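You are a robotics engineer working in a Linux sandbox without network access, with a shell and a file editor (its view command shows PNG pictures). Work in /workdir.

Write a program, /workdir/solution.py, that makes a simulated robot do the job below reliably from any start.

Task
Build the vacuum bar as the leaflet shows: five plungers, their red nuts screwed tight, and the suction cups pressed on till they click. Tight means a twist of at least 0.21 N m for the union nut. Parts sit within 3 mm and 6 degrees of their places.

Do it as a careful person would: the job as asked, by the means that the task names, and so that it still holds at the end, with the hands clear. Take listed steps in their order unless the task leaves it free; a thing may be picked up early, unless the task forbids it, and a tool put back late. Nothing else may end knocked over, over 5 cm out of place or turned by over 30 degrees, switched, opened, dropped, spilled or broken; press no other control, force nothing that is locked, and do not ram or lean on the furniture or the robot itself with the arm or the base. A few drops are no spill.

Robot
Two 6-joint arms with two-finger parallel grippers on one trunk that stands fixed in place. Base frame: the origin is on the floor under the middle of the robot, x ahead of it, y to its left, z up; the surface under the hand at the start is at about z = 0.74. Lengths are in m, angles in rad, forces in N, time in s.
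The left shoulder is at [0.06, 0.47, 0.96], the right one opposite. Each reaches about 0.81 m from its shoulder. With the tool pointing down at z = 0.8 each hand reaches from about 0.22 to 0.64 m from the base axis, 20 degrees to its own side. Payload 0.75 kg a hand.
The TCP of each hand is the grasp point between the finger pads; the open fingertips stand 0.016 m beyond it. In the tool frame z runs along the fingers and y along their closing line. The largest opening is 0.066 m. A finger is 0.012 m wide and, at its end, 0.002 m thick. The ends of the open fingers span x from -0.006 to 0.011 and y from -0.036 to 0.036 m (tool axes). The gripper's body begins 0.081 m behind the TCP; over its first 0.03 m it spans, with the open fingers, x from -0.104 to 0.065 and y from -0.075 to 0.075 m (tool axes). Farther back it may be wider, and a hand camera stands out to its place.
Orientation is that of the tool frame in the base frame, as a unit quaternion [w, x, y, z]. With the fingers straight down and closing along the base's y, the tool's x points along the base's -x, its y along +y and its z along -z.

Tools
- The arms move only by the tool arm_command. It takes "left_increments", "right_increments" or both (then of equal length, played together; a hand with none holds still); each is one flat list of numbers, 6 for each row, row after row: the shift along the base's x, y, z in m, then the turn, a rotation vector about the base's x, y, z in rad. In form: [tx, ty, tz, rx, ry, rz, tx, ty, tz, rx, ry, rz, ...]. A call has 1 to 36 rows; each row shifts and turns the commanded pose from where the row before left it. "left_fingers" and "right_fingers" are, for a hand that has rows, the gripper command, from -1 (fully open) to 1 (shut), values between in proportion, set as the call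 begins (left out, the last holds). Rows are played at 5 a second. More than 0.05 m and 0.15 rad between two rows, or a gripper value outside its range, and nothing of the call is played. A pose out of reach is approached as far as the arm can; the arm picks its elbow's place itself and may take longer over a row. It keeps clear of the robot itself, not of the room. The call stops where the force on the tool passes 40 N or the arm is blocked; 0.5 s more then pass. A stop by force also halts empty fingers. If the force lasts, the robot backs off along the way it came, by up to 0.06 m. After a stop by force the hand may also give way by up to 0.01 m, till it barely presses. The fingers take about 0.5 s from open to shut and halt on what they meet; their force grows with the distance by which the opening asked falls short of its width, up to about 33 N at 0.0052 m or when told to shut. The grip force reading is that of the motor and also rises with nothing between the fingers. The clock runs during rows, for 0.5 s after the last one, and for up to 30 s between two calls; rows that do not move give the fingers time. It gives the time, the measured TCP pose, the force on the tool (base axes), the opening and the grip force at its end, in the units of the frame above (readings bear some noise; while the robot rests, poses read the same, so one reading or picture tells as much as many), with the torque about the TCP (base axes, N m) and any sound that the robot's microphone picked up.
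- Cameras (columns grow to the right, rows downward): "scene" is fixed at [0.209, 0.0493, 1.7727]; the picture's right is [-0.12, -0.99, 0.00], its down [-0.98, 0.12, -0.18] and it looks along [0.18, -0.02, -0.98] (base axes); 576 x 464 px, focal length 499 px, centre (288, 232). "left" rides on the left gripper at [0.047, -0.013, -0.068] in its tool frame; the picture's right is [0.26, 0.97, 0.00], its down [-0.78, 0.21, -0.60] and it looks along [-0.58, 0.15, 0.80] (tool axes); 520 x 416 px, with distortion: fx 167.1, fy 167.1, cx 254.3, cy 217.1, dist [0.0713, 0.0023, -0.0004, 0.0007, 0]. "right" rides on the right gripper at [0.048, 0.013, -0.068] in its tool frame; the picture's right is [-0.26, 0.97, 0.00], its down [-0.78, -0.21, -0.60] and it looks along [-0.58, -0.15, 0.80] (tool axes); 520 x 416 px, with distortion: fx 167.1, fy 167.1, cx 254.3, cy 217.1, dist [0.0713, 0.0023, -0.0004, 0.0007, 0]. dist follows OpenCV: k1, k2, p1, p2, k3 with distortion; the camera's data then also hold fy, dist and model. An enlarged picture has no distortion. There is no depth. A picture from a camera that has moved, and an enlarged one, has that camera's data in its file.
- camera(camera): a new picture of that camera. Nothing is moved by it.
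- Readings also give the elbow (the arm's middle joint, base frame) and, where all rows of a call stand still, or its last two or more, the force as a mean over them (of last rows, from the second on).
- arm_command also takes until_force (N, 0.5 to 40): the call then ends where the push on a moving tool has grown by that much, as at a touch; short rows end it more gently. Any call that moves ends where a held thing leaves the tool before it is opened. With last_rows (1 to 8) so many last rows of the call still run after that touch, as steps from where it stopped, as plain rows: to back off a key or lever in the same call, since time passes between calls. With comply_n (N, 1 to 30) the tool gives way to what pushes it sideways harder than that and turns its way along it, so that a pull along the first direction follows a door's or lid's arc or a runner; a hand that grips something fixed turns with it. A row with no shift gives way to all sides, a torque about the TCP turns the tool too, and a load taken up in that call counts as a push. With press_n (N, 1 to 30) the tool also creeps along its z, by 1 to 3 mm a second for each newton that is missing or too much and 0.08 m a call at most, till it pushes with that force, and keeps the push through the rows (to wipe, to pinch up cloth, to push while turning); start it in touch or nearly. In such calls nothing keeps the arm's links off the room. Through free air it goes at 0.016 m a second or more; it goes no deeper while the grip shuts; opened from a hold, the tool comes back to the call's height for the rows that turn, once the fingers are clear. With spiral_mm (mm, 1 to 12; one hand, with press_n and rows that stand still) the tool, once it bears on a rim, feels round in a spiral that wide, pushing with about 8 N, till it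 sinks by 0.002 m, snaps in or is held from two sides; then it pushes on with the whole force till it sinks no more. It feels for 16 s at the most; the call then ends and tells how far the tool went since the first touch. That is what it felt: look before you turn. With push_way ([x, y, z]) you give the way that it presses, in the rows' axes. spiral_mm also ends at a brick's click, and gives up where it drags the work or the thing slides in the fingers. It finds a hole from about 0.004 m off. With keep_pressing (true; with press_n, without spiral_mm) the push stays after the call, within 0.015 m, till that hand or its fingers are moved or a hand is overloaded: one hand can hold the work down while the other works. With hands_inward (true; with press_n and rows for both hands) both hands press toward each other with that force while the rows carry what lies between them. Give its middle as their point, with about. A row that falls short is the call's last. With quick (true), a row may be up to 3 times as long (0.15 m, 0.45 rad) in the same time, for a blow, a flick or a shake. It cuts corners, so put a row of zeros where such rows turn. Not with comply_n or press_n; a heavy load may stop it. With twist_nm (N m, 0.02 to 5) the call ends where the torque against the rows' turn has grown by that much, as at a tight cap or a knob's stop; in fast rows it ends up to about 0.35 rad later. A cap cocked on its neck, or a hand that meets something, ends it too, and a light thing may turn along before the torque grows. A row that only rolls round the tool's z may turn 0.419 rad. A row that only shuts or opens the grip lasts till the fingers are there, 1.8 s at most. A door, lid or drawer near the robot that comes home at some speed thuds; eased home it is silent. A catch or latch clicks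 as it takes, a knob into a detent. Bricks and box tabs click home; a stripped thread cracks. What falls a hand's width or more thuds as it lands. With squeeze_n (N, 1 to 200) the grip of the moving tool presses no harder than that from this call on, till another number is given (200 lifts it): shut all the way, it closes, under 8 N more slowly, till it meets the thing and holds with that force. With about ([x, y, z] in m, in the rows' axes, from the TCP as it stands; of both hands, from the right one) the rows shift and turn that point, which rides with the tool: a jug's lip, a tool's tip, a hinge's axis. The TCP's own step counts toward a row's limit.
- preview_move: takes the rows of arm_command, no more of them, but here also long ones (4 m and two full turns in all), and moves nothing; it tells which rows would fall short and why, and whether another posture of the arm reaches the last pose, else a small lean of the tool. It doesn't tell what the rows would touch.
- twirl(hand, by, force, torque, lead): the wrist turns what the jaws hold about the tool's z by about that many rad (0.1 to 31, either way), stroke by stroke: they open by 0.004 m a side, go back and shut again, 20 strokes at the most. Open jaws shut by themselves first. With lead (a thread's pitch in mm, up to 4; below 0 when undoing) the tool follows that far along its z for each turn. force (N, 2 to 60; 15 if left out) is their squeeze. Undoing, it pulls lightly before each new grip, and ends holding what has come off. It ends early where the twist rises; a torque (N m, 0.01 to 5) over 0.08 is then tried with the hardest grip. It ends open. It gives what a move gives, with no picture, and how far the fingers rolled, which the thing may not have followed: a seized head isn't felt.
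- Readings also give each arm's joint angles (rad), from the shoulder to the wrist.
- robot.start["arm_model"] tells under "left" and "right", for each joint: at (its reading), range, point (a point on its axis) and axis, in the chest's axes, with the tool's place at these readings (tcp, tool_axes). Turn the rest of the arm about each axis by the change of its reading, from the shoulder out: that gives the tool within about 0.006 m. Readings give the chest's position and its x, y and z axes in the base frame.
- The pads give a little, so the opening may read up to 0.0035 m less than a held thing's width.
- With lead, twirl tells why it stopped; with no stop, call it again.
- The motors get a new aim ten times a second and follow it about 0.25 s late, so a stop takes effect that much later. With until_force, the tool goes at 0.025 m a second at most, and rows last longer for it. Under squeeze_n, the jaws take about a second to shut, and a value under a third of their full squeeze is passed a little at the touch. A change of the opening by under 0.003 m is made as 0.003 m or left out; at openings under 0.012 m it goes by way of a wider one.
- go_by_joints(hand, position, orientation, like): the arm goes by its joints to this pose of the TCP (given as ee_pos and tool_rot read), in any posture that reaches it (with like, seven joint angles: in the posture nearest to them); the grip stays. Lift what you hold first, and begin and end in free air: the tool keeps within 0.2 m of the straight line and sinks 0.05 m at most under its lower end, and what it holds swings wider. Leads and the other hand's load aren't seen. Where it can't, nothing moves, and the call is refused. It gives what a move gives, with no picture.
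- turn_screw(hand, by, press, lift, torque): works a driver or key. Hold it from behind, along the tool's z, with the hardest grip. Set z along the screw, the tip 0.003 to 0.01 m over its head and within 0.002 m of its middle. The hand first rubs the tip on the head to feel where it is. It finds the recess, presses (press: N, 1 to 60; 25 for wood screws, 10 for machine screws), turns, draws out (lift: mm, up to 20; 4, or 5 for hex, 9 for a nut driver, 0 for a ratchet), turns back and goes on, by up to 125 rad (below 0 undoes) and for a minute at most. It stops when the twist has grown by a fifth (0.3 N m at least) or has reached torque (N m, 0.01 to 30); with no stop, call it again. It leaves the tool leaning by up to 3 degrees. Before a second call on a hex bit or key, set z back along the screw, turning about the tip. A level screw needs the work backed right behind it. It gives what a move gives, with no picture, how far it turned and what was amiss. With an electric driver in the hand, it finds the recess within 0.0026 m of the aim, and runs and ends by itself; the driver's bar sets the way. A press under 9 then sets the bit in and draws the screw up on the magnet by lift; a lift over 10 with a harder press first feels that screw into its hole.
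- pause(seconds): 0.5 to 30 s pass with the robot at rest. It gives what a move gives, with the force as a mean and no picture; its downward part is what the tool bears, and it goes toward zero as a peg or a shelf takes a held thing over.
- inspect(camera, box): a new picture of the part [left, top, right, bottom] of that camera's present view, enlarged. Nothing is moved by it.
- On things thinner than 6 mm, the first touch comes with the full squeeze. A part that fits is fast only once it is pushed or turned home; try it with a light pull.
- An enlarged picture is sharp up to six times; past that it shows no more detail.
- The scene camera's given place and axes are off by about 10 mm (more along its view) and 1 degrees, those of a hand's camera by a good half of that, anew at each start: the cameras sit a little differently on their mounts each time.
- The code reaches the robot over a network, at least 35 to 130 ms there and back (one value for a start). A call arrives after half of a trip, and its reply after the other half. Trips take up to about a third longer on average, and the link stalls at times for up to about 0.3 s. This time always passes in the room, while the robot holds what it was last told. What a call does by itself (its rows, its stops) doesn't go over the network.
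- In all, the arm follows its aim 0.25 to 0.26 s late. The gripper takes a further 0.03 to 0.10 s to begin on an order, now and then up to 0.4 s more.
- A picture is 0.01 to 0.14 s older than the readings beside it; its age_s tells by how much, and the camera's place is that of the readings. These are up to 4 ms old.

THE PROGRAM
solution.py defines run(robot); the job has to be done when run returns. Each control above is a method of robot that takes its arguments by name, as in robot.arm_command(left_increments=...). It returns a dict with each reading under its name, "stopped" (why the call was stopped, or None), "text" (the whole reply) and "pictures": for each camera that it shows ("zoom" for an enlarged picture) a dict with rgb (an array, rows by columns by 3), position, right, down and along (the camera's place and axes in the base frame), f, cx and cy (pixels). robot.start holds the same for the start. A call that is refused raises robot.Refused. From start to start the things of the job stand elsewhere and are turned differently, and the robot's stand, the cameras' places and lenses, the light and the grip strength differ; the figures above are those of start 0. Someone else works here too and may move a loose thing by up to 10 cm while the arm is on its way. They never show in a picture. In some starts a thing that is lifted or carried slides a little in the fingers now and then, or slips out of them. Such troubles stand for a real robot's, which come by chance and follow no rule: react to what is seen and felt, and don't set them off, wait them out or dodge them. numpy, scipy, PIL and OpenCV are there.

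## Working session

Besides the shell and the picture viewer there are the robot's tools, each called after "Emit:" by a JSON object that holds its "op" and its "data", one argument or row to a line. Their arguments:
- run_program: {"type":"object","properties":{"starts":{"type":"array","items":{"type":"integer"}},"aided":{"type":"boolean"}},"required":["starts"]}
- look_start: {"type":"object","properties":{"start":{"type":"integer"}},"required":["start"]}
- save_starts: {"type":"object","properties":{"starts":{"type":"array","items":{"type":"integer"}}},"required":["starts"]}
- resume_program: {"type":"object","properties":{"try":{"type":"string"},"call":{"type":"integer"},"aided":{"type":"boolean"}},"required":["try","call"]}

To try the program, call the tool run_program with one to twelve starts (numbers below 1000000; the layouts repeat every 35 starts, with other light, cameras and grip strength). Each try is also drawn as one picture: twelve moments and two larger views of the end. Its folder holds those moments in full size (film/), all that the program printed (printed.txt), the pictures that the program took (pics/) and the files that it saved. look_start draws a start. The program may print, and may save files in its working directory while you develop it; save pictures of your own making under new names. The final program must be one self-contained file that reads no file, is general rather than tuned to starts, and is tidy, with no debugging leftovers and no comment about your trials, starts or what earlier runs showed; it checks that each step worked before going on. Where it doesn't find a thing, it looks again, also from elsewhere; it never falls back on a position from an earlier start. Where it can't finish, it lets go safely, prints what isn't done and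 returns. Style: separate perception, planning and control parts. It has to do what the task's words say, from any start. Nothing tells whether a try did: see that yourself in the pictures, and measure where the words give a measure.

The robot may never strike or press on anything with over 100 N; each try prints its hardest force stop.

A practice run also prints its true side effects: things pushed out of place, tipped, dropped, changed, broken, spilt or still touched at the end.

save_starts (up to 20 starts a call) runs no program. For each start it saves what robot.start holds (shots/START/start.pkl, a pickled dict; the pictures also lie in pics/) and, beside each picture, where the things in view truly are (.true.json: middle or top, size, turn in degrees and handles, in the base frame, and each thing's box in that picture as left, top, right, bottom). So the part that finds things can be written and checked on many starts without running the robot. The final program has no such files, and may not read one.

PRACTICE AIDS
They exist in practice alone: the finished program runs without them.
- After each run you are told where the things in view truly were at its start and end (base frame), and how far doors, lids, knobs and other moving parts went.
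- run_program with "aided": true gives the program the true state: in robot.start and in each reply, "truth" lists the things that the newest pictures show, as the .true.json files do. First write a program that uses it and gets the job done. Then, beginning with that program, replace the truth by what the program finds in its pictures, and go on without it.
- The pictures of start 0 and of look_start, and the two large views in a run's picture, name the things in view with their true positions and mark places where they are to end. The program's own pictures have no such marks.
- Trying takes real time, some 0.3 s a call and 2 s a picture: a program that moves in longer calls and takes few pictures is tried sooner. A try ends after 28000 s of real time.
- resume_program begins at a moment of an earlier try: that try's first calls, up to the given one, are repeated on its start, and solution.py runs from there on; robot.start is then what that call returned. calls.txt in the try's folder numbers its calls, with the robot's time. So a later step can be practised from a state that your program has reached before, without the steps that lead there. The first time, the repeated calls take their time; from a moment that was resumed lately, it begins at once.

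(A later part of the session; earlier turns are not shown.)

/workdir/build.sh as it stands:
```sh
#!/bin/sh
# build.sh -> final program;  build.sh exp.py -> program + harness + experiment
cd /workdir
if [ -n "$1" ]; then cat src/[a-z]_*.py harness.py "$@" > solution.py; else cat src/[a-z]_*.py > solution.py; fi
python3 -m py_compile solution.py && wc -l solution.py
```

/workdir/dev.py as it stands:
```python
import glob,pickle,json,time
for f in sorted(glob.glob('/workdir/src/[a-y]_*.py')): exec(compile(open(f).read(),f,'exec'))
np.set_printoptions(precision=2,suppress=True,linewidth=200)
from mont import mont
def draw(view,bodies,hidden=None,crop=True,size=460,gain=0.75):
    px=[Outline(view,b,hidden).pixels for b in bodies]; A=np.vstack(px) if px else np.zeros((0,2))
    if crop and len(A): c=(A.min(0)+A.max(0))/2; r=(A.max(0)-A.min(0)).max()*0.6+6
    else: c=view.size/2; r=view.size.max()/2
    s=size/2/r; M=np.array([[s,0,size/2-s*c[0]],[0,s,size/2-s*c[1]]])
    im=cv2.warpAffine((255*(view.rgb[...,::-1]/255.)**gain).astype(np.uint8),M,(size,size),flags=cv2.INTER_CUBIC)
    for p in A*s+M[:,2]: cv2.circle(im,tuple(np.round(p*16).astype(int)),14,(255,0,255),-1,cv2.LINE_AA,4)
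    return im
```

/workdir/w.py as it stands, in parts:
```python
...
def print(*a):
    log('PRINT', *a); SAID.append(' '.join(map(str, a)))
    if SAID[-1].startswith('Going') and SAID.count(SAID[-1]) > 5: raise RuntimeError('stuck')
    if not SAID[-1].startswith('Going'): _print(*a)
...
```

```bash
cd /workdir && cat src/p_skills.py src/z_job.py; cat harness.py
```

```text
# ======================================================================
# Control: the skills of one hand
# ======================================================================

class Worker:
    """One hand with its camera. Each skill checks its outcome, and raises Mishap if it failed."""
    FREE_TURN = 18.4  # radians: a little less than a nut turns before it bears on its seat
    ON_THREAD = NUT.home + 9 * MM  # a nut above this level is caught on the plunger
    SNUG, FIRM, TIGHT = 0.15, 0.27, 0.38  # N m as read, which includes the joint's friction
    CUP_SQUEEZE = 12  # newtons, which leave a cup nearly round

    def __init__(self, robot, world, planner, name):
        self.world, self.planner, self.name = world, planner, name
        self.hand = Hand(robot, world, name)
        self.eye = Eye(robot, world, self.hand)
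        self.side = self.hand.arm.side
        self.parked = False

    # ---- getting about

    def travel(self, goal, down=True, **options):
        """Goes up, across, and then, unless told not to, down to a pose."""
        hand, start = self.hand, self.hand.pose
        self.parked = False
        step = start.step_to(goal)
        if down and length(step[:2]) < 0.02 and length(step[3:]) < 0.1:
            hand.move(goal, **options)
            return
        route = self.planner.route(self.name, start, goal, hand.held)
        path = hand.line(start, hand.arm.pose(route[0])) + list(route[1:])
        hand.play(path + hand.line(hand.arm.pose(route[-1]), goal) * down, rest=1, **options)

    def rise(self):
        self.travel(self.hand.pose, down=False)

    def park(self):
        if not self.parked:
            self.travel(Pose([0.3, self.side * 0.52, 1.05], pointing(0, 0.2)))
            self.parked = True

    def view_pose(self, x, y, azimuth, tilt, distance):
        """The pose that points at a spot of the table; y and the azimuth count toward the hand's own side."""
        R = pointing(self.side * azimuth * DEG, tilt * DEG)
        return self.hand.arm.within_reach(Pose([x, self.side * y, TABLE_Z] - distance * R[:, 2], R))

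    # ---- taking and setting down

    def confirm(self, part):
        """Measures a loose part if it should show, and forgets it if it isn't there."""
        if self.eye.shows(part) and not self.eye.sight(part):
            self.world.loose.remove(part)
            raise Mishap(f"a {part.shape.name} isn't where it was")

    def seize(self, thing):
        """Shuts the fingers on a thing that is between them."""
        hand, shape = self.hand, thing.shape
        hand.grip(0, rest=6 if shape is CUP else 3, squeeze_n=self.CUP_SQUEEZE if shape is CUP else 200)
        if not -10 * MM < hand.gap - shape.grip_width < 2 * MM:
            self.world.unsettle(thing, 10 * MM)
            raise Mishap(f"the fingers missed a {shape.name}")

    def pick(self, part, lean):
        world, hand, shape = self.world, self.hand, part.shape

        def goal(height=0.0):
            pose = hold_pose(grasp_of(shape, lean), world.body(part), closing)
            return above_table(pose, world.table_z).shifted(height * UP)

        closing = self.planner.closing(self.name, part, lean)
        self.travel(goal(), down=False, gap=shape.grip_width + FINGER_ROOM)
        self.eye.scan()
        self.confirm(part)
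        closing = self.planner.closing(self.name, part, lean)
        self.travel(goal(16 * MM))
        self.confirm(part)
        hand.settle(goal(), 2 * MM)
        self.seize(part)
        hand.held = world.body(part).seen_from(hand.pose)
        world.loose.remove(part)
        self.rise()
        self.check_held()

    def holding(self):
        return self.hand.held is not None and self.hand.gap > self.hand.held.shape.grip_width / 2

    def check_grip(self):
        if not self.holding():
            raise Mishap(f"a {self.hand.held.shape.name} slipped out")

    def check_held(self):
        self.check_grip()
        self.eye.sight_held()

    def release(self):
        """Takes the load off the arm, and opens the fingers."""
        hand = self.hand
        hand.relax()
        hand.grip(min(hand.gap + FINGER_ROOM + 2 * MM, MAX_GAP), squeeze_n=200)
        hand.held = None

    def set_down(self, rest):
        """Leaves the held part on the table as a given body."""
        hand = self.hand

        def goal(height):
            return above_table(hold_pose(hand.held, rest, closing), self.world.table_z).shifted(height * UP)

        closing = self.planner.closing(self.name, rest, lean_of(hand.held))
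        self.travel(goal(15 * MM))
        self.check_held()
        hand.move(goal(-1.5 * MM), 4 * MM, push=0)
        left = hand.held.placed_by(hand.pose)
        self.release()
        part = self.world.add_part(Body(rest.shape, np.r_[left.foot[:2], rest.foot[2]], rest.axis), 3 * MM)
        self.rise()
        self.confirm(part)

    # ---- fitting

    def level(self, stack):
        """How high the held part's foot is above the bar."""
        return self.hand.pose.out(self.hand.held.foot)[2] - self.world.body(stack).foot[2]

    def fitting_pose(self, stack, closing, level):
        """The pose that has the held part on a stack's axis, its foot at a level."""
        held = self.hand.held
        return hold_pose(held, self.world.body(stack.bearing(held.shape, level)), closing)

    def line_up(self, stack, goal):
        """Brings the held part down to just above a stack, correcting by what the camera sees. False if it is off."""
        top, seen = stack.shape.height, False
        for height in (13 * MM, 4 * MM):
            self.hand.move(goal(top + height), 0.01)
            self.check_grip()
            seen |= self.eye.sight_both(stack)
        if not seen:
            raise Mishap("lost sight of the socket")
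        return self.hand.miss(goal(top), self.hand.held.foot) < 2.5 * MM

    def fit(self, stack):
        """Puts the held part on a stack."""
        fitting = stack.bearing(self.hand.held.shape)
        for _ in range(2):
            closing = self.planner.closing(self.name, fitting, lean_of(self.hand.held))
            goal = functools.partial(self.fitting_pose, stack, closing)
            self.travel(goal(stack.shape.height + 45 * MM))
            self.check_grip()
            if self.eye.sight_both(stack):
                break
            self.eye.scan()
        else:
            raise Mishap("the bar isn't where it was")
        lower = {PLUNGER: self.lower_plunger, NUT: self.lower_nut, CUP: self.lower_cup}[fitting.shape]
        for _ in range(6):
            if self.line_up(stack, goal):
                entered = lower(fitting, goal)
                self.world.unsettle(stack, 1 * MM)
                if entered:
                    self.leave(fitting)
                    return
        raise Mishap(f"a {fitting.shape.name} wouldn't go on")

    def leave(self, fitting):
        """Lets go of a part on its stack, and looks how it sits."""
        self.check_grip()
        self.release()
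        fitting.stack.parts.append(fitting)
        self.check_top(fitting.stack)
        self.rise()

    def lower_plunger(self, fitting, goal):
        stack = fitting.stack
        self.hand.move(goal(SOCKET.height - 8 * MM), 3 * MM, push=0)
        if self.level(stack) > SOCKET.height - 4 * MM:
            return False
        self.hand.move(goal(PLUNGER.home), 5 * MM, push=1)
        return self.level(stack) < PLUNGER.home + 5 * MM

    def lower_nut(self, fitting, goal):
        """Passes the plunger's tip, centres the nut once more for the sleeve, and goes on down to the thread."""
        hand, stack, top = self.hand, fitting.stack, fitting.stack.shape.height
        hand.move(goal(top - 13 * MM), 5 * MM, push=0)
        if self.level(stack) > top - 10.5 * MM:
            return False
        self.eye.sight_both(stack)
        hand.move(goal(top - 26 * MM), 3 * MM, push=0)
        if self.level(stack) > top - 22 * MM:
            return False
        fitting.level = NUT.home + 4.5 * MM
        hand.move(goal(fitting.level), 6 * MM, push=0)
        return self.level(stack) < fitting.level + 4 * MM

    def lower_cup(self, fitting, goal):
        top = fitting.stack.shape.height
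        self.hand.move(goal(top - 6 * MM), 2 * MM, push=0)
        return self.level(fitting.stack) < top - 1.8 * MM and self.press_cup(fitting, goal)

    def press_cup(self, fitting, goal):
        """Pushes straight down, harder step by step, till the cup snaps home."""
        hand = self.hand
        hand.grip(0, rest=2, squeeze_n=200)
        for force in range(6, 28, 3):
            hand.move(goal(CUP.home), push=force)
            if hand.heard("snap", "click"):
                fitting.fast = True
                return True
        hand.relax()
        hand.grip(0, squeeze_n=self.CUP_SQUEEZE)
        return False

    def sight_top(self, stack):
        """Looks at the part that tops a stack, and notes whether it is home. False if it isn't seen."""
        top = stack.parts[-1]
        if top.shape is PLUNGER:
            top.fast = self.eye.sight(stack)
            return top.fast
        if not self.eye.sight_top(stack, self.ON_THREAD if top.turned else PLUNGER.height):
            return False
        if top.shape is CUP:
            top.fast = top.level < CUP.home + (3 if top.fast else 1.5) * MM
        return True

    def check_top(self, stack):
        """Makes sure of the part that tops a stack. If the stack shows without it, it is struck out."""
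        for again in (False, True):
            if again:
                self.hand.move(self.hand.pose.shifted(45 * MM * UP))
                self.eye.scan()
            if self.sight_top(stack):
                return
        top = stack.parts.pop()
        if top.turned or top.fast or not self.eye.sight(stack):
            stack.parts.append(top)
        raise Mishap(f"a {top.shape.name} isn't seen on its socket")

    def refit(self, fitting, lean):
        """Takes hold of a part that hasn't gone home on its stack, and fits it again."""
        hand, stack, shape = self.hand, fitting.stack, fitting.shape

        def goal(height=0.0):
            return hold_pose(grasp_of(shape, lean), self.world.body(fitting), closing).shifted(height * UP)

        closing = self.planner.closing(self.name, fitting, lean)
        self.travel(goal(20 * MM), gap=shape.grip_width + FINGER_ROOM)
        self.check_top(stack)
        if not fitting.fast and (shape is not NUT or fitting.level > self.ON_THREAD):
            hand.settle(goal(), 1.5 * MM)
            self.seize(fitting)
            hand.held = self.world.body(stack.parts.pop()).seen_from(hand.pose)
            if shape is CUP and self.press_cup(fitting, functools.partial(self.fitting_pose, stack, closing)):
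                self.leave(fitting)
            else:
                self.fit(stack)

    # ---- screwing

    def tighten(self, nut, grasp, closings):
        """Screws a nut down, stroke by stroke, till it is tight."""
        hand, stack, gap = self.hand, nut.stack, NUT.grip_width + FINGER_ROOM - 2 * MM
        first, last = closings[0], closings[-1]

        def goal(closing):
            return hold_pose(grasp, self.world.body(nut), closing)

        self.travel(goal(first).shifted(12 * MM * UP), gap=gap)
        twists = []  # those felt since the nut bears on its seat
        while not nut.fast:
            self.check_top(stack)
            if nut.level > self.ON_THREAD or nut.turned > 2 * self.FREE_TURN:
                nut.turned = 0.0
                raise Mishap("a nut doesn't go down its thread")
            hand.settle(goal(first), 1.5 * MM)
            self.seize(nut)
            nut.fast = self.stroke(nut, first - last, twists, abs(lean_of(grasp)) < DEG)
            hand.relax()
            hand.grip(gap)
            self.world.unsettle(stack, 2 * MM)
            self.check_top(stack)
            if not nut.fast:
                closing = (first + last) / 2 + wrap(azimuth_of(hand.pose.R[:, 1]) - (first + last) / 2)
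                hand.settle(goal(closing), 2.5 * MM)
                self.turn(nut, closing - first, abs(lean_of(grasp)) < DEG)
        nut.level = NUT.home
        self.rise()

    def turn(self, nut, angle, upright, gripping=False):
        """Turns the hand clockwise about a nut. False if the twist stopped it."""
        if upright:
            return self.hand.roll(angle, **({"twist_nm": 0.4} if gripping and angle > 0.5 else {}))
        return self.hand.swivel(self.world.body(nut).foot, angle, push=0 if gripping else None)

    def stroke(self, nut, arc, twists, upright):
        """Turns the gripped nut by up to an arc: briskly while it is free, then step by step. True once it is tight."""
        while arc > 0.03:
            small = (0.07 if twists else 0.3) if upright else 0.15
            step = min(max(self.FREE_TURN - nut.turned, small), arc)
            if not self.turn(nut, step, upright, gripping=True):
                nut.turned = self.FREE_TURN
                return False
            arc, nut.turned = arc - step, nut.turned + step
            twists.append(self.hand.twist)
            if nut.turned < self.FREE_TURN or np.mean(twists[-3:]) < self.SNUG:
                twists.clear()
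            if self.tight(twists) if upright else nut.turned > 20.8 or len(twists) > 1 and np.mean(twists[-2:]) > 0.5:
                return True
        return False

    def tight(self, twists):
        """Whether the twist has got high enough, or stays as high as the fingers can make it."""
        return (len(twists) > 1 and np.mean(twists[-2:]) > self.TIGHT
                or len(twists) > 11 and np.mean(twists[-10:]) > self.FIRM)

    # ---- after a mishap

    def get_clear(self):
        """Lets go of anything that is fixed, and lifts the hand."""
        if not self.holding():
            self.hand.held = None
            if self.hand.gap < NUT.grip_width + 3 * MM and not self.parked:
                self.release()
        if not self.parked:
            self.rise()

    def look_on(self, stack):
        """Looks whether a lost part has fallen on a stack."""
        if stack.wanted and self.eye.shows(stack):
            stack.parts.append(stack.bearing(stack.wanted))
            if not self.sight_top(stack):
                stack.parts.pop()


# ======================================================================
# The job
# ======================================================================

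class Job:
    """Follows the leaflet: all plungers, then all nuts, then all cups."""
    # (x, y, azimuth, tilt, distance) for either hand: the first ones for the survey, the others for searching
    VIEWS = [(0.53, 0.1, 0, 25, 0.32), (0.36, 0.1, -30, 10, 0.25), (0.62, 0.12, -35, 30, 0.27),
             (0.6, 0.33, -60, 25, 0.25), (0.38, 0.35, 30, 10, 0.25)]
    SEARCH_VIEWS = [(0.55, 0.5, 0, 10, 0.24), (0.42, 0.5, -70, 15, 0.24), (0.28, 0.28, -50, 0, 0.24),
                    (0.45, 0.25, 60, 0, 0.24), (0.3, 0.0, -90, 15, 0.24), (0.5, -0.05, -50, 35, 0.26),
                    (0.68, 0.25, -20, 30, 0.26), (0.5, 0.42, 80, 10, 0.24)]
    MISHAPS_ALLOWED = 30

    def __init__(self, robot):
        self.world = World({name: Arm(robot.start, name) for name in HANDS})
        self.planner = Planner(self.world)
        self.workers = {name: Worker(robot, self.world, self.planner, name) for name in HANDS}
        self.target = None  # the stack that the last part was meant for
        self.mishaps = 0

    def use(self, name):
        """The worker of that name, with the other one out of its way."""
        for worker in self.workers.values():
            if worker.name != name:
                worker.park()
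        return self.workers[name]

    def survey(self):
        for name in HANDS:
            worker = self.use(name)
            for number, view in enumerate(self.VIEWS):
                worker.travel(worker.view_pose(*view))
                if number == 0:
                    worker.eye.calibrate()
                worker.eye.scan()

    def search(self, found):
        """Looks from one place after another, the nearest first, till a test is passed."""
        for worker in sorted(self.workers.values(), key=lambda worker: worker.parked):
            views = [worker.view_pose(*view) for view in self.VIEWS + self.SEARCH_VIEWS]
            if not worker.parked and not found():
                worker.eye.scan()
            while views and not found():
                self.use(worker.name)
                worker.travel(views.pop(np.argmin([length(view.p - worker.hand.pose.p) for view in views])))
                worker.eye.scan()
        return found()

    def step(self):
        """Does the next thing that is to be done. False if nothing is left."""
        world = self.world
        if not self.search(lambda: world.bar_sure) and not world.bar_known:
            raise Unfinished("the bar isn't to be seen")
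        for stack in world.stacks:
            if stack.parts and not stack.parts[-1].fast:
                self.secure(stack.parts[-1])
                return True
        for shape in ORDER:
            stacks = [stack for stack in world.stacks if stack.wanted is shape]
            if stacks:
                self.carry(shape, stacks)
                return True
        return False

    def secure(self, fitting):
        """Brings home a part that is on its stack."""
        if fitting.shape is NUT and fitting.level < Worker.ON_THREAD:
            name, grasp, closings = self.planner.strokes(fitting)
            self.use(name).tighten(fitting, grasp, closings)
        else:
            name, lean = self.planner.regrasp(fitting)
            self.use(name).refit(fitting, lean)

    def carry(self, shape, stacks):
        if not self.search(lambda: not self.world.missing(shape)) and not self.world.parts(shape):
            raise Unfinished(f"a {shape.name} isn't to be seen")
        bare = not any(stack.parts for stack in self.world.stacks)
        name, lean, part, target = bare and self.planner.early_move() or self.planner.next_move(shape, stacks)
        worker = self.use(name)
        worker.pick(part, lean)
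        if isinstance(target, Fitting):
            self.target = target
            worker.fit(target.stack)
        else:
            worker.set_down(target)
        self.target = None

    def recover(self):
        """Gets both hands clear and empty."""
        for worker in self.workers.values():
            worker.get_clear()
            if worker.hand.held:
                worker.set_down(self.planner.nearest_rest(worker.name, worker.hand.held))
            elif self.target and self.target.stack.wanted is self.target.shape and not worker.parked:
                worker.look_on(self.target.stack)
        self.target, self.world.bar_sure = None, False

    def build(self):
        self.survey()
        troubled = False
        while True:
            try:
                if troubled:
                    self.recover()
                troubled = False
                if not self.step():
                    return
                self.planner.unrest /= 2
            except Mishap as mishap:
                print("Going on after:", mishap)
                troubled = True
                self.mishaps += 1
                self.planner.unrest += 1
                if self.mishaps > self.MISHAPS_ALLOWED:
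                    raise Unfinished(mishap)

    def finish(self):
        self.recover()
        for worker in self.workers.values():
            worker.park()


def run(robot):
    job = Job(robot)
    try:
        job.build()
    except Unfinished as reason:
        print("Not done:", reason)
    job.finish()
# ---------------- development harness ----------------
import pickle, time, traceback, os, sys
np.set_printoptions(precision=1, suppress=True, linewidth=220, formatter={'float': lambda v: '%.1f' % v})
_LOG = open('out.txt', 'w')
CALLS = [0]
def log(*a):
    _LOG.write('[%d] ' % CALLS[0] + ' '.join(('%.2f' % v if isinstance(v, float) else str(v)) for v in a) + '\n'); _LOG.flush()
class Spy:
    def __init__(s, robot):
        s.robot = robot; s.start = robot.start; s.Refused = robot.Refused; s.f = open('log.pkl', 'wb'); s.truth = robot.start.get('truth')
        pickle.dump(('start', {}, robot.start), s.f)
    def __getattr__(s, name):
        if name.startswith('__'): raise AttributeError(name)
        def call(**kw):
            r = getattr(s.robot, name)(**kw); CALLS[0] += 1
            q = dict(r); q['pictures'] = {c: {k: v for k, v in p.items() if k != 'rgb'} for c, p in r.get('pictures', {}).items()}
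            pickle.dump((name, kw, q), s.f); s.f.flush()
            if r.get('truth'): s.truth = r['truth']
            return r
        return call
def overlay(view, bodies, hidden=None, size=300, text=''):
    px = [Outline(view, b, hidden).pixels for b in bodies]; A = np.vstack(px)
    if not len(A): return
    c = (A.min(0) + A.max(0)) / 2; r = (A.max(0) - A.min(0)).max() * 0.65 + 8
    s = size / 2 / r; M = np.array([[-s, 0, size / 2 + s * c[0]], [0, -s, size / 2 + s * c[1]]])
    im = cv2.warpAffine((255 * (view.rgb[..., ::-1] / 255.) ** 0.75).astype(np.uint8), M, (size, size), flags=cv2.INTER_CUBIC)
    for p in -A * s + M[:, 2]: cv2.circle(im, tuple(np.round(p * 16).astype(int)), 10, (255, 0, 255), -1, cv2.LINE_AA, 4)
    cv2.putText(im, text, (2, 12), 0, 0.42, (0, 255, 255), 1, cv2.LINE_AA)
    return im
_locate = locate
_N = [0]
def locate(view, guesses, reach, depth_spread, lean_spread=0.0, hidden=None, **kw):
    fit = _locate(view, guesses, reach, depth_spread, lean_spread, hidden, **kw)
    if fit is not None and view.f > 200:
        _N[0] += 1
        im = overlay(view, [fit.body], hidden, text='%d %s %.2f %.2f' % (CALLS[0], fit.body.shape.name, fit.score, fit.share))
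        if im is not None: cv2.imwrite('fit_%04d_%04d.jpg' % (CALLS[0], _N[0]), im)
    return fit
def show(hand, tag='', goal=None):
    r = hand.reply; P = hand.pose
    e = '' if goal is None else 'miss %s %s' % (P.step_to(goal)[:3] * 1000, P.step_to(goal)[3:] / DEG)
    log(tag, hand.name[0], 'p', P.p * 1000, e, 'F', hand.reading('contact_force'), 'Tz %.2f' % (hand.reading('wrist_torque') @ P.R[:, 2]), 'gap %.1f' % (hand.gap * 1000), 'gf', r[hand.name + '_finger_force'], r['stopped'] or '', *[k + '=' + str(v) for k, v in r.items() if not k.startswith(('left_', 'right_', 'chest', 'pictures', 'text', 'stopped', 'truth', 'left joints', 'right joints', 'arm_model'))])
class _Keep(pickle.Pickler):
    def persistent_id(s, o):
        if isinstance(o, Spy): return 'robot'
        if isinstance(o, Shape): return o.name
    def reducer_override(s, o):
        if isinstance(o, type) and globals().get(o.__name__) is o and o.__module__ == __name__: return (eval, ('__import__("builtins").SOL[%r]' % o.__name__,))
        return NotImplemented
def checkpoint(obj, tag):
    with open('state_%d.pkl' % CALLS[0], 'wb') as f: _Keep(f).dump((CALLS[0], obj))
    log('CHECKPOINT', tag)
def restore(path, robot):
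    import builtins; builtins.SOL = globals()
    u = pickle.Unpickler(open(path, 'rb'))
    class U(pickle.Unpickler):
        def persistent_load(s, k): return robot if k == 'robot' else {x.name: x for x in (PLUNGER, NUT, CUP, SOCKET)}[k]
    CALLS[0], obj = U(open(path, 'rb')).load()
    return obj
def guarded(f):
    def run(robot):
        try: f(Spy(robot))
        except Exception: log('CRASH', traceback.format_exc()); print('crash')
    return run
```

```bash
cd /workdir && sed -i '/^    near = \[t for t in/d' w.py && cat t_plan.py rec.py offline.py py && python3 -m pyflakes --version; ls runs; du -sh runs
```

```text
exec(open('/workdir/dev.py').read())
import sys
names = {'spring plunger': PLUNGER, 'union nut': NUT, 'suction cup': CUP}
def make(n):
    start = pickle.load(open(f'shots/{n}/start.pkl','rb'))
    world = World({name: Arm(start, name) for name in HANDS})
    things = json.load(open(f'shots/{n}/pics/000_scene.true.json'))['things']
    for t in things:
        if t['name']=='vacuum bar':
            world.reset(world.bar, [t['centre'][0], t['centre'][1], (t['yaw']%180)*DEG], [.001]*3); world.bar_known=True
        elif t['name'] in names:
            s=names[t['name']]
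            if t['tilt']>45:
                axis,level=s.on_side(t['yaw']*DEG); b=Body(s,np.r_[t['centre'][:2],.74+level]-axis*s.height/2*[1,1,0],axis)
            else: b=Body(s,np.r_[t['centre'][:2],.74])
            world.add_part(b,.001)
    return world
def ground(cls, world):
    along, beyond, _ = np.moveaxis(world.bar_frame().into(cls.grid(0)) * [1, -1, 1], -1, 0)
    g=cls.grid(0)
    heights=np.where((g[...,0]<.22)|(g[...,0]>.8)|(np.abs(g[...,1])>.6),cls.FLAT_THINGS,-1.)
    heights[(np.abs(np.abs(along) - 151 * MM) < 16 * MM) & (np.abs(beyond) < 46 * MM)] = cls.FLAT_THINGS
    heights[(np.abs(along) < 185 * MM) & (np.abs(beyond) < 21 * MM)] = BAR_TOP
    return heights.astype(np.float32)
Obstacles.ground=classmethod(ground)
if __name__=='__main__':
  for n in map(int,sys.argv[1:]):
    world=make(n); planner=Planner(world); out=[]; t0=time.process_time(); tmax=0
    try:
      for count,shape in enumerate((PLUNGER,NUT,CUP),1):
        for k in range(14):
            stacks=[s for s in world.stacks if len(s)==count]
            if not stacks: break
            t=time.process_time()
            name,lean,part,target=all(len(s)==1 for s in world.stacks) and planner.early_move() or planner.next_move(shape,stacks); tmax=max(tmax,time.process_time()-t)
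            c0=planner.closing(name,part,lean)
            world.loose.remove(part)
            if isinstance(target,Fitting):
                c1=planner.closing(name,target,lean)
                world.stacks[target.number].append(target); s=f'{name[0]}{lean/DEG:.0f}>{target.number}'
                if shape is NUT:
                    nm,g,cl=planner.strokes(target); s+=f'[{nm[0]}{lean_of(g)/DEG:.0f}:{(cl[0]-cl[-1])/DEG:.0f}]'
            else:
                world.add_part(target,.001); s=f'{name[0]}{lean/DEG:.0f}>T{"L" if target.lying else ""}{target.shape.name[0]}'
            out.append(s)
        out.append('|')
    except Mishap as e: out.append('MISHAP '+str(e))
    print(n,world.state[world.bar]*[1,1,1/DEG],' '.join(out),'cpu %.1f max %.1f'%(time.process_time()-t0,tmax),flush=True)
# replays a logged run through a given source dir, recording the inputs of each close sighting
import sys, glob, pickle, os, numpy as np, cv2
run, srcdir, upto = sys.argv[1], sys.argv[2], int(sys.argv[3])
G = {'__name__': 'sol'}
exec(''.join(open(f).read() for f in sorted(glob.glob(srcdir + '/[a-z]_*.py'))), G)
L = []; f = open(f'/workdir/runs/{run}/log.pkl', 'rb')
while True:
    try: L.append(pickle.load(f))
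    except EOFError: break
files = sorted([p for p in glob.glob(f'/workdir/runs/{run}/pics/*.png') if not os.path.basename(p).startswith('000')], key=lambda p: int(os.path.basename(p).split('_')[0]))
files = dict(zip([i for i, l in enumerate(L) if i and l[2].get('pictures')], files))
class Stop(Exception): pass
class Fake:
    start = L[0][2]; i = 0
    def __getattr__(s, name):
        def call(**kw):
            Fake.i += 1
            if Fake.i >= min(len(L), upto): raise Stop
            n, k, r = L[Fake.i]
            if n != name or (n == 'inspect' and np.abs(np.subtract(k['box'], kw['box'])).max() > 3): print('DIVERGED', Fake.i, n, name); raise Stop
            if r.get('pictures'):
                r = dict(r); r['pictures'] = {c: dict(p, rgb=cv2.imread(files[Fake.i])[..., ::-1]) for c, p in r['pictures'].items()}
            return r
        return call
OUT = []
Eye = G['Eye']; B = lambda b: (b.shape.name, b.foot, b.axis); P = lambda p: (p.p, p.R)
def wrap(kind):
    f = getattr(Eye, kind)
    def g(self, *a, **k):
        w, h = self.world, self.hand
        d = dict(kind=kind, cam=P(h.camera), mount=P(w.mount(h.name)), gap=h.gap, held=h.held and B(h.held), bar=P(w.bar_frame()), gains=self.gains, hand=h.name,
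                 loose=[B(w.body(p)) for p in w.loose], stacks=[[B(w.body(x)) for x in s] for s in w.stacks])
        if kind != 'sight_held': d['thing'] = B(w.body(a[0])); d['number'] = getattr(a[0], 'number', None)
        r = f(self, *a, **k)
        d.update(call=Fake.i, result=r, file=files[Fake.i], pic={k: v for k, v in list(L[Fake.i][2]['pictures'].values())[0].items()}, held_after=h.held and B(h.held))
        OUT.append(d); return r
    setattr(Eye, kind, g)
for kind in ('sight', 'sight_held', 'seat_of'): wrap(kind)
try: G['run'](Fake())
except Stop: pass
pickle.dump(OUT, open(f'tmp/rec_{run}.pkl', 'wb')); print(run, Fake.i, len(OUT))
exec(open('/workdir/dev.py').read())
import os
def load(run):
    L=[]; f=open(f'/workdir/runs/{run}/log.pkl','rb')
    while True:
        try: L.append(pickle.load(f))
        except EOFError: break
    return L
class Replay:
    """gives back logged pictures"""
    def __init__(s,run):
        s.run=run; s.L=load(run); s.start=s.L[0][2]
        files=sorted(glob.glob(f'/workdir/runs/{run}/pics/*.png'),key=lambda p:int(os.path.basename(p).split('_')[0])); files=[p for p in files if not os.path.basename(p).startswith('000')]
        idx=[i for i,l in enumerate(s.L) if i and l[2].get('pictures')]
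        s.files=dict(zip(idx,files)); assert len(idx)==len(files),(len(idx),len(files))
    def view(s,i):
        p=dict(list(s.L[i][2]['pictures'].values())[0]); p['rgb']=cv2.imread(s.files[i])[...,::-1]; return View(p)
    def reply(s,i):
        while 'left_ee_pos' not in s.L[i][2]: i-=1
        return s.L[i][2]
#!/bin/sh
cd /workdir; OMP_NUM_THREADS=1 PYTHONPATH=/workdir:$PYTHONPATH exec python3 "$@"
002_start0
003_start0
004_start0
004_start12
004_start4
005_start0
006_start4
007_start0
008_start0
008_start3
008_start4
008_start9
009_start0
009_start3
010_start0
011_start0
012_start0
013_start0
014_start0
014_start7
015_start0
016_start0
016_start3
016_start4
016_start9
819M	runs
python3.13: No module named pyflakes
```

```bash
cd /workdir && sed -i 's/if len(s)==count\]/if s.wanted is shape]/; s/all(len(s)==1 for s in world.stacks)/not any(s.parts for s in world.stacks)/; s/world.stacks\[target.number\].append(target); s=f.{name\[0\]}{lean\/DEG:.0f}>{target.number}./target.stack.parts.append(target); s=f"{name[0]}{lean\/DEG:.0f}>{target.stack.number}"/' t_plan.py && cat > lint.py <<'EOF'
import ast, builtins, sys, glob, re
src=''.join(open(f).read() for f in sorted(glob.glob('/workdir/src/[a-z]_*.py')))
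import symtable
t=symtable.symtable(src,'s','exec'); top={s.get_name() for s in t.get_symbols() if s.is_assigned() or s.is_imported() or s.is_namespace()}
def walk(t):
    for s in t.get_symbols():
        if s.is_global() and s.is_referenced() and s.get_name() not in top and not hasattr(builtins,s.get_name()): print('undefined',s.get_name(),'in',t.get_name())
        if t.get_type()=='function' and s.is_local() and not s.is_referenced() and not s.is_parameter() and s.get_name()[0]!='_' and not any(s.get_name() in c.get_identifiers() for c in t.get_children()): print('unused local',s.get_name(),t.get_name())
    for c in t.get_children(): walk(c)
walk(t)
tree=ast.parse(src)
defs=set(); 
for n in ast.walk(tree):
    if isinstance(n,(ast.FunctionDef,ast.ClassDef)): defs.add(n.name)
    if isinstance(n,ast.Attribute) and isinstance(n.ctx,ast.Store): defs.add(n.attr)
    if isinstance(n,ast.ClassDef):
        for b in n.body:
            if isinstance(b,ast.Assign):
                for x in ast.walk(b):
                    if isinstance(x,ast.Name) and isinstance(x.ctx,ast.Store): defs.add(x.id)
for d in sorted(defs|top):
    if len(re.findall(r'\b%s\b'%d,src))<2 and not d.startswith('__'): print('never used',d)
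import numpy as np, cv2, itertools, functools, copy
from scipy.spatial.transform import Rotation
known=set().union(*[dir(x) for x in (np,np.ndarray,cv2,list,dict,str,itertools,functools,copy,Rotation,np.linalg,np.random,np.random.default_rng(0),set)])
for n in ast.walk(tree):
    if isinstance(n,ast.Attribute) and n.attr not in defs and n.attr not in known: print('attr?',n.attr,n.lineno)
for i,l in enumerate(src.split('\n'),1):
    if len(l)>120: print('long',i,len(l),l[:60])
EOF
./py lint.py; ./py t_plan.py 0 3 9 4
```

```text
unused local steps locate
unused local ray resting
unused local spread __init__
unused local grow match
unused local thing match
unused local camera screen_for
unused local sight screen_for
unused local hidden scan
unused local fits_at sight_bar
unused local forms sight_held
unused local cells clearance
unused local poses rests
unused local now early_move
unused local start swivel
never used run
attr? start 1518
attr? arm_command 1585
attr? start 2009
attr? inspect 1002
long 397 121         depth = np.sqrt(body.mark @ np.linalg.inv(informatio
long 1383 129                   & np.all((readings > arm.limits[:, 0] + 0.
0 [ 0.44  0.01 93.  ] l15>2 r5>0 l0>3 l0>4 l25>1 | r15>2[l20:160] r5>1[r0:335] l10>4[l0:330] l0>3[l0:330] r-5>0[r0:330] | r15>2 r5>1 r0>0 r30>3 l25>4 | cpu 22.5 max 2.4
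3 [  0.55   0.15 104.  ] l-95>TLp l-50>0 l95>TLp l-50>1 l10>2 l0>4 l0>3 | l35>0[r45:55] l20>1[l20:85] l10>2[l0:330] l0>3[l0:335] l0>4[l0:335] | r40>0 l30>1 l20>2 r0>Tc l0>4 l10>3 | cpu 35.2 max 3.5
9 [  0.53   0.1  103.  ] r25>0 l25>1 l10>2 l0>3 l0>4 | r25>0[r40:100] l25>1[l30:55] l10>2[l15:150] l0>3[l0:330] l-5>4[l0:335] | r25>0 r35>1 l25>2 l0>3 r0>Tc l0>4 | cpu 28.2 max 3.1
4 [ 0.49 -0.02 90.  ] l10>3 l25>2 r5>1 l0>4 r0>0 | l10>3[l20:150] r0>0[r0:330] l0>4[l0:330] r20>1[r0:330] l40>2[r20:115] | r15>2 r30>3 r5>1 l40>4 r0>0 | cpu 28.6 max 4.0
```

```bash
cd /workdir && ./build.sh w.py && rm -rf tmp/src_v4 && cp -r src tmp/src_v4 && df -h /workdir | tail -1
```

```text
2275 solution.py
/dev/vda        252G  2.3G   79G   3% /
```

Emit:
{"op": "run_program", "data": {
  "starts": [0,1,2,3,5,6,7,9],
  "aided": true
}}

```text
start 0: the program ran to its end; ended at 1130 s after 705 calls; force stops 0; side effects: none; picture: runs/017_start0/film.png
truly, at the start (base frame, m): vacuum bar middle [0.444, 0.015, 0.773], turned -87.0 degrees; spring plunger middle [0.3, 0.062, 0.769], turned -174.0 degrees; spring plunger middle [0.621, 0.224, 0.769], turned -70.0 degrees; spring plunger middle [0.38, 0.322, 0.769], turned 131.0 degrees; spring plunger middle [0.669, 0.234, 0.769], turned 10.0 degrees; spring plunger middle [0.349, 0.181, 0.769], turned 105.0 degrees; union nut middle [0.28, 0.189, 0.747], turned 119.0 degrees; suction cup middle [0.535, -0.317, 0.752], turned 138.0 degrees; union nut middle [0.371, -0.33, 0.747], turned 79.0 degrees; suction cup middle [0.289, -0.184, 0.752], turned -104.0 degrees; union nut middle [0.34, -0.065, 0.747], turned 23.0 degrees; suction cup middle [0.574, -0.185, 0.752], turned 173.0 degrees; union nut middle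 [0.314, -0.236, 0.747], turned 9.0 degrees; suction cup middle [0.571, 0.03, 0.752], turned -174.0 degrees; union nut middle [0.276, -0.333, 0.747], turned -157.0 degrees; suction cup middle [0.551, -0.102, 0.752], turned 20.0 degrees
truly, at the end (base frame, m): vacuum bar middle [0.431, 0.012, 0.773], turned -90.0 degrees; spring plunger middle [0.432, -0.128, 0.819], turned 168.0 degrees; spring plunger middle [0.431, 0.012, 0.819], turned -96.0 degrees; spring plunger middle [0.431, 0.082, 0.819], turned 104.0 degrees; union nut middle [0.431, 0.082, 0.807], turned 123.0 degrees; suction cup middle [0.432, -0.057, 0.853], turned -141.0 degrees; union nut middle [0.432, -0.128, 0.807], turned 82.0 degrees; suction cup middle [0.432, -0.127, 0.853], turned -116.0 degrees; union nut middle [0.43, 0.152, 0.807], turned 26.0 degrees; suction cup middle [0.431, 0.012, 0.853], turned -166.0 degrees; union nut middle [0.432, -0.058, 0.807], turned -56.0 degrees; suction cup middle [0.431, 0.082, 0.853], turned -179.0 degrees; union nut middle [0.431, 0.012, 0.807], turned 98.0 degrees; suction cup middle [0.431, 0.152, 0.853], turned 121.0 degrees; plunger holder middle [0.418, 0.253, 0.748], turned -90.0 degrees
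1 mishaps

start 1: the program ran to its end; ended at 1076 s after 737 calls; force stops 0; side effects: none; picture: runs/017_start1/film.png
truly, at the start (base frame, m): vacuum bar middle [0.438, -0.072, 0.773], turned -90.0 degrees; spring plunger middle [0.362, 0.074, 0.769], turned 17.0 degrees; spring plunger middle [0.496, 0.149, 0.769], turned -79.0 degrees; spring plunger middle [0.358, 0.267, 0.769], turned -77.0 degrees; spring plunger middle [0.435, 0.144, 0.769], turned -29.0 degrees; spring plunger middle [0.263, 0.126, 0.769], turned -37.0 degrees; union nut middle [0.525, 0.081, 0.747], turned -108.0 degrees; suction cup middle [0.562, -0.093, 0.752], turned 68.0 degrees; union nut middle [0.331, -0.063, 0.747], turned -70.0 degrees; suction cup middle [0.344, -0.346, 0.752], turned -139.0 degrees; union nut middle [0.474, -0.365, 0.747], turned -95.0 degrees; suction cup middle [0.338, -0.132, 0.752], turned -128.0 degrees; union nut middle [0.546, -0.18, 0.747], turned -156.0 degrees; suction cup middle [0.271, -0.218, 0.752], turned 64.0 degrees; union nut middle [0.414, -0.338, 0.747], turned 103.0 degrees; suction cup middle [0.539, 0.002, 0.752], turned -91.0 degrees
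truly, at the end (base frame, m): vacuum bar middle [0.415, -0.074, 0.773], turned -94.0 degrees; spring plunger middle [0.411, -0.144, 0.819], turned -2.0 degrees; spring plunger middle [0.416, -0.074, 0.819], turned -133.0 degrees; spring plunger middle [0.424, 0.065, 0.819], turned -116.0 degrees; spring plunger middle [0.42, -0.005, 0.819], turned -1.0 degrees; spring plunger middle [0.406, -0.214, 0.819], turned -76.0 degrees; union nut middle [0.424, 0.065, 0.807], turned -125.0 degrees; suction cup middle [0.42, -0.005, 0.853], turned 87.0 degrees; union nut middle [0.411, -0.144, 0.807], turned -107.0 degrees; suction cup middle [0.411, -0.144, 0.853], turned -126.0 degrees; union nut middle [0.407, -0.214, 0.807], turned -90.0 degrees; suction cup middle [0.416, -0.074, 0.853], turned -104.0 degrees; union nut middle [0.42, -0.004, 0.807], turned -163.0 degrees; suction cup middle [0.407, -0.214, 0.853], turned 46.0 degrees; union nut middle [0.415, -0.074, 0.807], turned 66.0 degrees; suction cup middle [0.425, 0.065, 0.853], turned -101.0 degrees
1 mishaps

start 2: the program ran to its end; ended at 997 s after 823 calls; force stops 0; side effects: none; picture: runs/017_start2/film.png
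truly, at the start (base frame, m): vacuum bar middle [0.515, -0.079, 0.773], turned -84.0 degrees; spring plunger middle [0.419, 0.011, 0.769], turned 26.0 degrees; spring plunger middle [0.424, -0.028, 0.769], turned -96.0 degrees; spring plunger middle [0.327, 0.128, 0.769], turned 114.0 degrees; spring plunger middle [0.602, 0.208, 0.769], turned 23.0 degrees; spring plunger middle [0.473, 0.265, 0.769], turned 65.0 degrees; union nut middle [0.416, 0.275, 0.747], turned -153.0 degrees; suction cup middle [0.366, -0.344, 0.752], turned 137.0 degrees; union nut middle [0.332, -0.25, 0.747], turned 54.0 degrees; suction cup middle [0.507, -0.401, 0.752], turned 141.0 degrees; union nut middle [0.27, -0.138, 0.747], turned 60.0 degrees; suction cup middle [0.271, -0.331, 0.752], turned 8.0 degrees; union nut middle [0.277, 0.032, 0.747], turned -25.0 degrees; suction cup middle [0.353, -0.115, 0.752], turned 30.0 degrees; union nut middle [0.653, -0.327, 0.747], turned -103.0 degrees; suction cup middle [0.303, -0.414, 0.752], turned -82.0 degrees
truly, at the end (base frame, m): vacuum bar middle [0.515, -0.079, 0.773], turned -84.0 degrees; spring plunger middle [0.419, 0.011, 0.769], turned 26.0 degrees; spring plunger middle [0.424, -0.028, 0.769], turned -96.0 degrees; spring plunger middle [0.515, -0.079, 0.819], turned 89.0 degrees; spring plunger middle [0.602, 0.208, 0.769], turned 23.0 degrees; spring plunger middle [0.473, 0.265, 0.769], turned 65.0 degrees; union nut middle [0.416, 0.275, 0.747], turned -153.0 degrees; suction cup middle [0.366, -0.344, 0.752], turned 137.0 degrees; union nut middle [0.332, -0.25, 0.747], turned 54.0 degrees; suction cup middle [0.507, -0.401, 0.752], turned 141.0 degrees; union nut middle [0.27, -0.138, 0.747], turned 60.0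 degrees; suction cup middle [0.271, -0.331, 0.752], turned 8.0 degrees; union nut middle [0.277, 0.032, 0.747], turned -25.0 degrees; suction cup middle [0.353, -0.115, 0.752], turned 30.0 degrees; union nut middle [0.653, -0.327, 0.747], turned -103.0 degrees; suction cup middle [0.303, -0.414, 0.752], turned -82.0 degrees
crash

start 3: the program ran to its end; ended at 1616 s after 1101 calls; force stops 0; side effects: none; picture: runs/017_start3/film.png
truly, at the start (base frame, m): vacuum bar middle [0.548, 0.151, 0.773], turned 104.0 degrees; spring plunger middle [0.413, 0.305, 0.748], turned -13.0 degrees; spring plunger middle [0.451, 0.532, 0.769], turned 134.0 degrees; spring plunger middle [0.358, 0.225, 0.769], turned -55.0 degrees; spring plunger middle [0.62, 0.492, 0.769], turned -95.0 degrees; spring plunger middle [0.413, 0.368, 0.748], turned -146.0 degrees; union nut middle [0.407, 0.178, 0.747], turned -78.0 degrees; suction cup middle [0.537, -0.145, 0.752], turned -143.0 degrees; union nut middle [0.415, 0.112, 0.747], turned 58.0 degrees; suction cup middle [0.465, -0.124, 0.752], turned -109.0 degrees; union nut middle [0.307, -0.051, 0.747], turned -7.0 degrees; suction cup middle [0.393, -0.129, 0.752], turned -9.0 degrees; union nut middle [0.303, 0.084, 0.747], turned -134.0 degrees; suction cup middle [0.41, -0.03, 0.752], turned -171.0 degrees; union nut middle [0.306, 0.16, 0.747], turned 79.0 degrees; suction cup middle [0.31, -0.127, 0.752], turned 0.0 degrees
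truly, at the end (base frame, m): vacuum bar middle [0.53, 0.158, 0.773], turned 96.0 degrees; spring plunger middle [0.546, 0.019, 0.819], turned 142.0 degrees; spring plunger middle [0.522, 0.227, 0.819], turned 92.0 degrees; spring plunger middle [0.514, 0.297, 0.819], turned -46.0 degrees; spring plunger middle [0.538, 0.088, 0.819], turned 90.0 degrees; union nut middle [0.53, 0.158, 0.807], turned 159.0 degrees; suction cup middle [0.523, 0.227, 0.853], turned -60.0 degrees; union nut middle [0.546, 0.019, 0.807], turned -40.0 degrees; suction cup middle [0.546, 0.019, 0.852], turned -33.0 degrees; union nut middle [0.538, 0.088, 0.807], turned -34.0 degrees; suction cup middle [0.538, 0.088, 0.853], turned 15.0 degrees; union nut middle [0.522, 0.227, 0.807], turned -148.0 degrees; suction cup middle [0.53, 0.157, 0.853], turned -153.0 degrees; union nut middle [0.514, 0.297, 0.807], turned 83.0 degrees; suction cup middle [0.514, 0.297, 0.852], turned -142.0 degrees; plunger holder middle [0.4, 0.427, 0.748], turned -82.0 degrees
5 mishaps

start 5: the program ran to its end; ended at 1537 s after 1037 calls; force stops 0; side effects: vb cup4 is still touched; picture: runs/017_start5/film.png
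truly, at the start (base frame, m): vacuum bar middle [0.499, 0.082, 0.773], turned -91.0 degrees; spring plunger middle [0.324, 0.203, 0.769], turned 14.0 degrees; spring plunger middle [0.644, 0.182, 0.769], turned 132.0 degrees; spring plunger middle [0.54, 0.401, 0.769], turned -173.0 degrees; spring plunger middle [0.675, 0.247, 0.769], turned -128.0 degrees; spring plunger middle [0.581, -0.03, 0.769], turned -58.0 degrees; union nut middle [0.637, 0.122, 0.747], turned -172.0 degrees; suction cup middle [0.313, 0.031, 0.752], turned 6.0 degrees; union nut middle [0.412, 0.097, 0.747], turned -85.0 degrees; suction cup middle [0.564, -0.172, 0.752], turned -104.0 degrees; union nut middle [0.433, -0.161, 0.747], turned -64.0 degrees; suction cup middle [0.628, -0.141, 0.752], turned -10.0 degrees; union nut middle [0.404, 0.219, 0.747], turned -146.0 degrees; suction cup middle [0.545, -0.243, 0.752], turned -27.0 degrees; union nut middle [0.638, -0.071, 0.747], turned -73.0 degrees; suction cup middle [0.599, -0.232, 0.752], turned -12.0 degrees
truly, at the end (base frame, m): vacuum bar middle [0.476, 0.095, 0.773], turned -95.0 degrees; spring plunger middle [0.481, 0.165, 0.819], turned 25.0 degrees; spring plunger middle [0.475, 0.095, 0.819], turned 113.0 degrees; spring plunger middle [0.487, 0.234, 0.819], turned 162.0 degrees; spring plunger middle [0.47, 0.025, 0.819], turned -159.0 degrees; spring plunger middle [0.464, -0.044, 0.819], turned -38.0 degrees; union nut middle [0.476, 0.095, 0.807], turned 52.0 degrees; suction cup middle [0.488, 0.234, 0.853], turned 34.0 degrees; union nut middle [0.481, 0.165, 0.807], turned 26.0 degrees; suction cup middle [0.363, 0.099, 0.752], turned -124.0 degrees; union nut middle [0.464, -0.044, 0.807], turned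 -103.0 degrees; suction cup middle [0.47, 0.025, 0.853], turned -18.0 degrees; union nut middle [0.487, 0.235, 0.807], turned 152.0 degrees; suction cup middle [0.464, -0.044, 0.853], turned -16.0 degrees; union nut middle [0.47, 0.025, 0.807], turned -135.0 degrees; suction cup middle [0.478, 0.094, 0.86], turned 57.0 degrees
crash

start 6: the program ran to its end; ended at 1450 s after 983 calls; force stops 0; side effects: none; picture: runs/017_start6/film.png
truly, at the start (base frame, m): vacuum bar middle [0.428, 0.081, 0.773], turned 92.0 degrees; spring plunger middle [0.681, 0.303, 0.769], turned -103.0 degrees; spring plunger middle [0.604, 0.414, 0.769], turned 8.0 degrees; spring plunger middle [0.629, 0.356, 0.769], turned -163.0 degrees; spring plunger middle [0.572, 0.08, 0.769], turned 120.0 degrees; spring plunger middle [0.261, 0.288, 0.769], turned -105.0 degrees; union nut middle [0.246, 0.34, 0.747], turned -87.0 degrees; suction cup middle [0.374, -0.218, 0.752], turned -110.0 degrees; union nut middle [0.555, 0.18, 0.747], turned 34.0 degrees; suction cup middle [0.324, -0.276, 0.752], turned -31.0 degrees; union nut middle [0.519, -0.081, 0.747], turned 171.0 degrees; suction cup middle [0.535, -0.193, 0.752], turned 114.0 degrees; union nut middle [0.303, -0.02, 0.747], turned 10.0 degrees; suction cup middle [0.435, -0.193, 0.752], turned 79.0 degrees; union nut middle [0.322, 0.149, 0.747], turned -178.0 degrees; suction cup middle [0.5, -0.255, 0.752], turned -61.0 degrees
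truly, at the end (base frame, m): vacuum bar middle [0.409, 0.086, 0.773], turned 88.0 degrees; spring plunger middle [0.407, 0.016, 0.819], turned -141.0 degrees; spring plunger middle [0.405, -0.054, 0.819], turned 105.0 degrees; spring plunger middle [0.41, 0.086, 0.819], turned -112.0 degrees; union nut middle [0.414, 0.226, 0.807], turned -96.0 degrees; suction cup middle [0.407, 0.016, 0.853], turned -151.0 degrees; union nut middle [0.407, 0.016, 0.807], turned -10.0 degrees; suction cup middle [0.371, -0.021, 0.753], turned -143.0 degrees; union nut middle [0.405, -0.054, 0.807], turned 167.0 degrees; suction cup middle [0.41, 0.086, 0.852], turned -67.0 degrees; union nut middle [0.409, 0.086, 0.807], turned -142.0 degrees; leaflet middle [0.711, -0.005, 0.873], turned -91.0 degrees; plunger holder middle [0.418, 0.353, 0.748], turned -90.0 degrees
crash

start 7: the program ran to its end; ended at 605 s after 422 calls; force stops 0; side effects: none; picture: runs/017_start7/film.png
truly, at the start (base frame, m): vacuum bar middle [0.418, 0.117, 0.773], turned -85.0 degrees; spring plunger middle [0.306, 0.049, 0.769], turned -127.0 degrees; spring plunger middle [0.585, 0.241, 0.769], turned -102.0 degrees; spring plunger middle [0.546, 0.205, 0.769], turned -176.0 degrees; spring plunger middle [0.571, 0.117, 0.769], turned 96.0 degrees; spring plunger middle [0.565, 0.43, 0.769], turned -26.0 degrees; union nut middle [0.253, 0.202, 0.747], turned 108.0 degrees; suction cup middle [0.339, -0.203, 0.752], turned -131.0 degrees; union nut middle [0.279, 0.131, 0.747], turned 7.0 degrees; suction cup middle [0.437, -0.175, 0.752], turned -58.0 degrees; union nut middle [0.275, -0.009, 0.747], turned 22.0 degrees; suction cup middle [0.534, 0.045,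 0.752], turned -58.0 degrees; union nut middle [0.521, 0.138, 0.747], turned 154.0 degrees; suction cup middle [0.495, -0.144, 0.752], turned -40.0 degrees; union nut middle [0.257, -0.218, 0.747], turned -120.0 degrees; suction cup middle [0.614, -0.223, 0.752], turned 133.0 degrees
truly, at the end (base frame, m): vacuum bar middle [0.408, 0.123, 0.773], turned -86.0 degrees; spring plunger middle [0.417, -0.017, 0.819], turned -133.0 degrees; spring plunger middle [0.403, 0.193, 0.819], turned -128.0 degrees; spring plunger middle [0.408, 0.123, 0.819], turned 173.0 degrees; spring plunger middle [0.413, 0.053, 0.819], turned 74.0 degrees; spring plunger middle [0.399, 0.262, 0.819], turned -45.0 degrees; union nut middle [0.399, 0.262, 0.807], turned 110.0 degrees; suction cup middle [0.339, -0.203, 0.752], turned -131.0 degrees; union nut middle [0.408, 0.123, 0.807], turned 15.0 degrees; suction cup middle [0.437, -0.175, 0.752], turned -58.0 degrees; union nut middle [0.403, 0.193, 0.807], turned 25.0 degrees; suction cup middle [0.534, 0.045, 0.752], turned -58.0 degrees; union nut middle [0.413, 0.053, 0.807], turned 104.0 degrees; suction cup middle [0.495, -0.144, 0.752], turned -40.0 degrees; union nut middle [0.257, -0.218, 0.747], turned -120.0 degrees; suction cup middle [0.614, -0.223, 0.752], turned 133.0 degrees
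crash

start 9: the program ran to its end; ended at 1479 s after 1066 calls; force stops 0; side effects: none; picture: runs/017_start9/film.png
truly, at the start (base frame, m): vacuum bar middle [0.529, 0.101, 0.773], turned 103.0 degrees; spring plunger middle [0.624, 0.384, 0.769], turned 72.0 degrees; spring plunger middle [0.36, -0.036, 0.769], turned -135.0 degrees; spring plunger middle [0.383, 0.452, 0.769], turned -130.0 degrees; spring plunger middle [0.393, 0.285, 0.769], turned -178.0 degrees; spring plunger middle [0.53, 0.413, 0.769], turned 153.0 degrees; union nut middle [0.384, 0.238, 0.747], turned -145.0 degrees; suction cup middle [0.572, -0.155, 0.752], turned 8.0 degrees; union nut middle [0.327, 0.431, 0.747], turned -30.0 degrees; suction cup middle [0.308, 0.025, 0.752], turned -131.0 degrees; union nut middle [0.31, 0.26, 0.747], turned -72.0 degrees; suction cup middle [0.336, -0.129, 0.752], turned -14.0 degrees; union nut middle [0.332, 0.159, 0.747], turned -12.0 degrees; suction cup middle [0.323, -0.219, 0.752], turned 139.0 degrees; union nut middle [0.499, -0.152, 0.747], turned 160.0 degrees; suction cup middle [0.521, -0.223, 0.752], turned -53.0 degrees
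truly, at the end (base frame, m): vacuum bar middle [0.519, 0.102, 0.773], turned 105.0 degrees; spring plunger middle [0.538, 0.035, 0.819], turned 70.0 degrees; spring plunger middle [0.555, -0.033, 0.819], turned 178.0 degrees; spring plunger middle [0.483, 0.238, 0.819], turned -149.0 degrees; spring plunger middle [0.501, 0.17, 0.819], turned -177.0 degrees; spring plunger middle [0.519, 0.102, 0.819], turned 114.0 degrees; union nut middle [0.519, 0.102, 0.807], turned -110.0 degrees; suction cup middle [0.519, 0.102, 0.852], turned -22.0 degrees; union nut middle [0.484, 0.238, 0.807], turned -60.0 degrees; suction cup middle [0.484, 0.237, 0.853], turned -96.0 degrees; union nut middle [0.501, 0.17, 0.807], turned -92.0 degrees; suction cup middle [0.502, 0.17, 0.852], turned 1.0 degrees; union nut middle [0.537, 0.035, 0.807], turned 41.0 degrees; suction cup middle [0.537, 0.035, 0.853], turned 40.0 degrees; union nut middle [0.555, -0.033, 0.807], turned 105.0 degrees; suction cup middle [0.555, -0.033, 0.853], turned -86.0 degrees
1 mishaps
```

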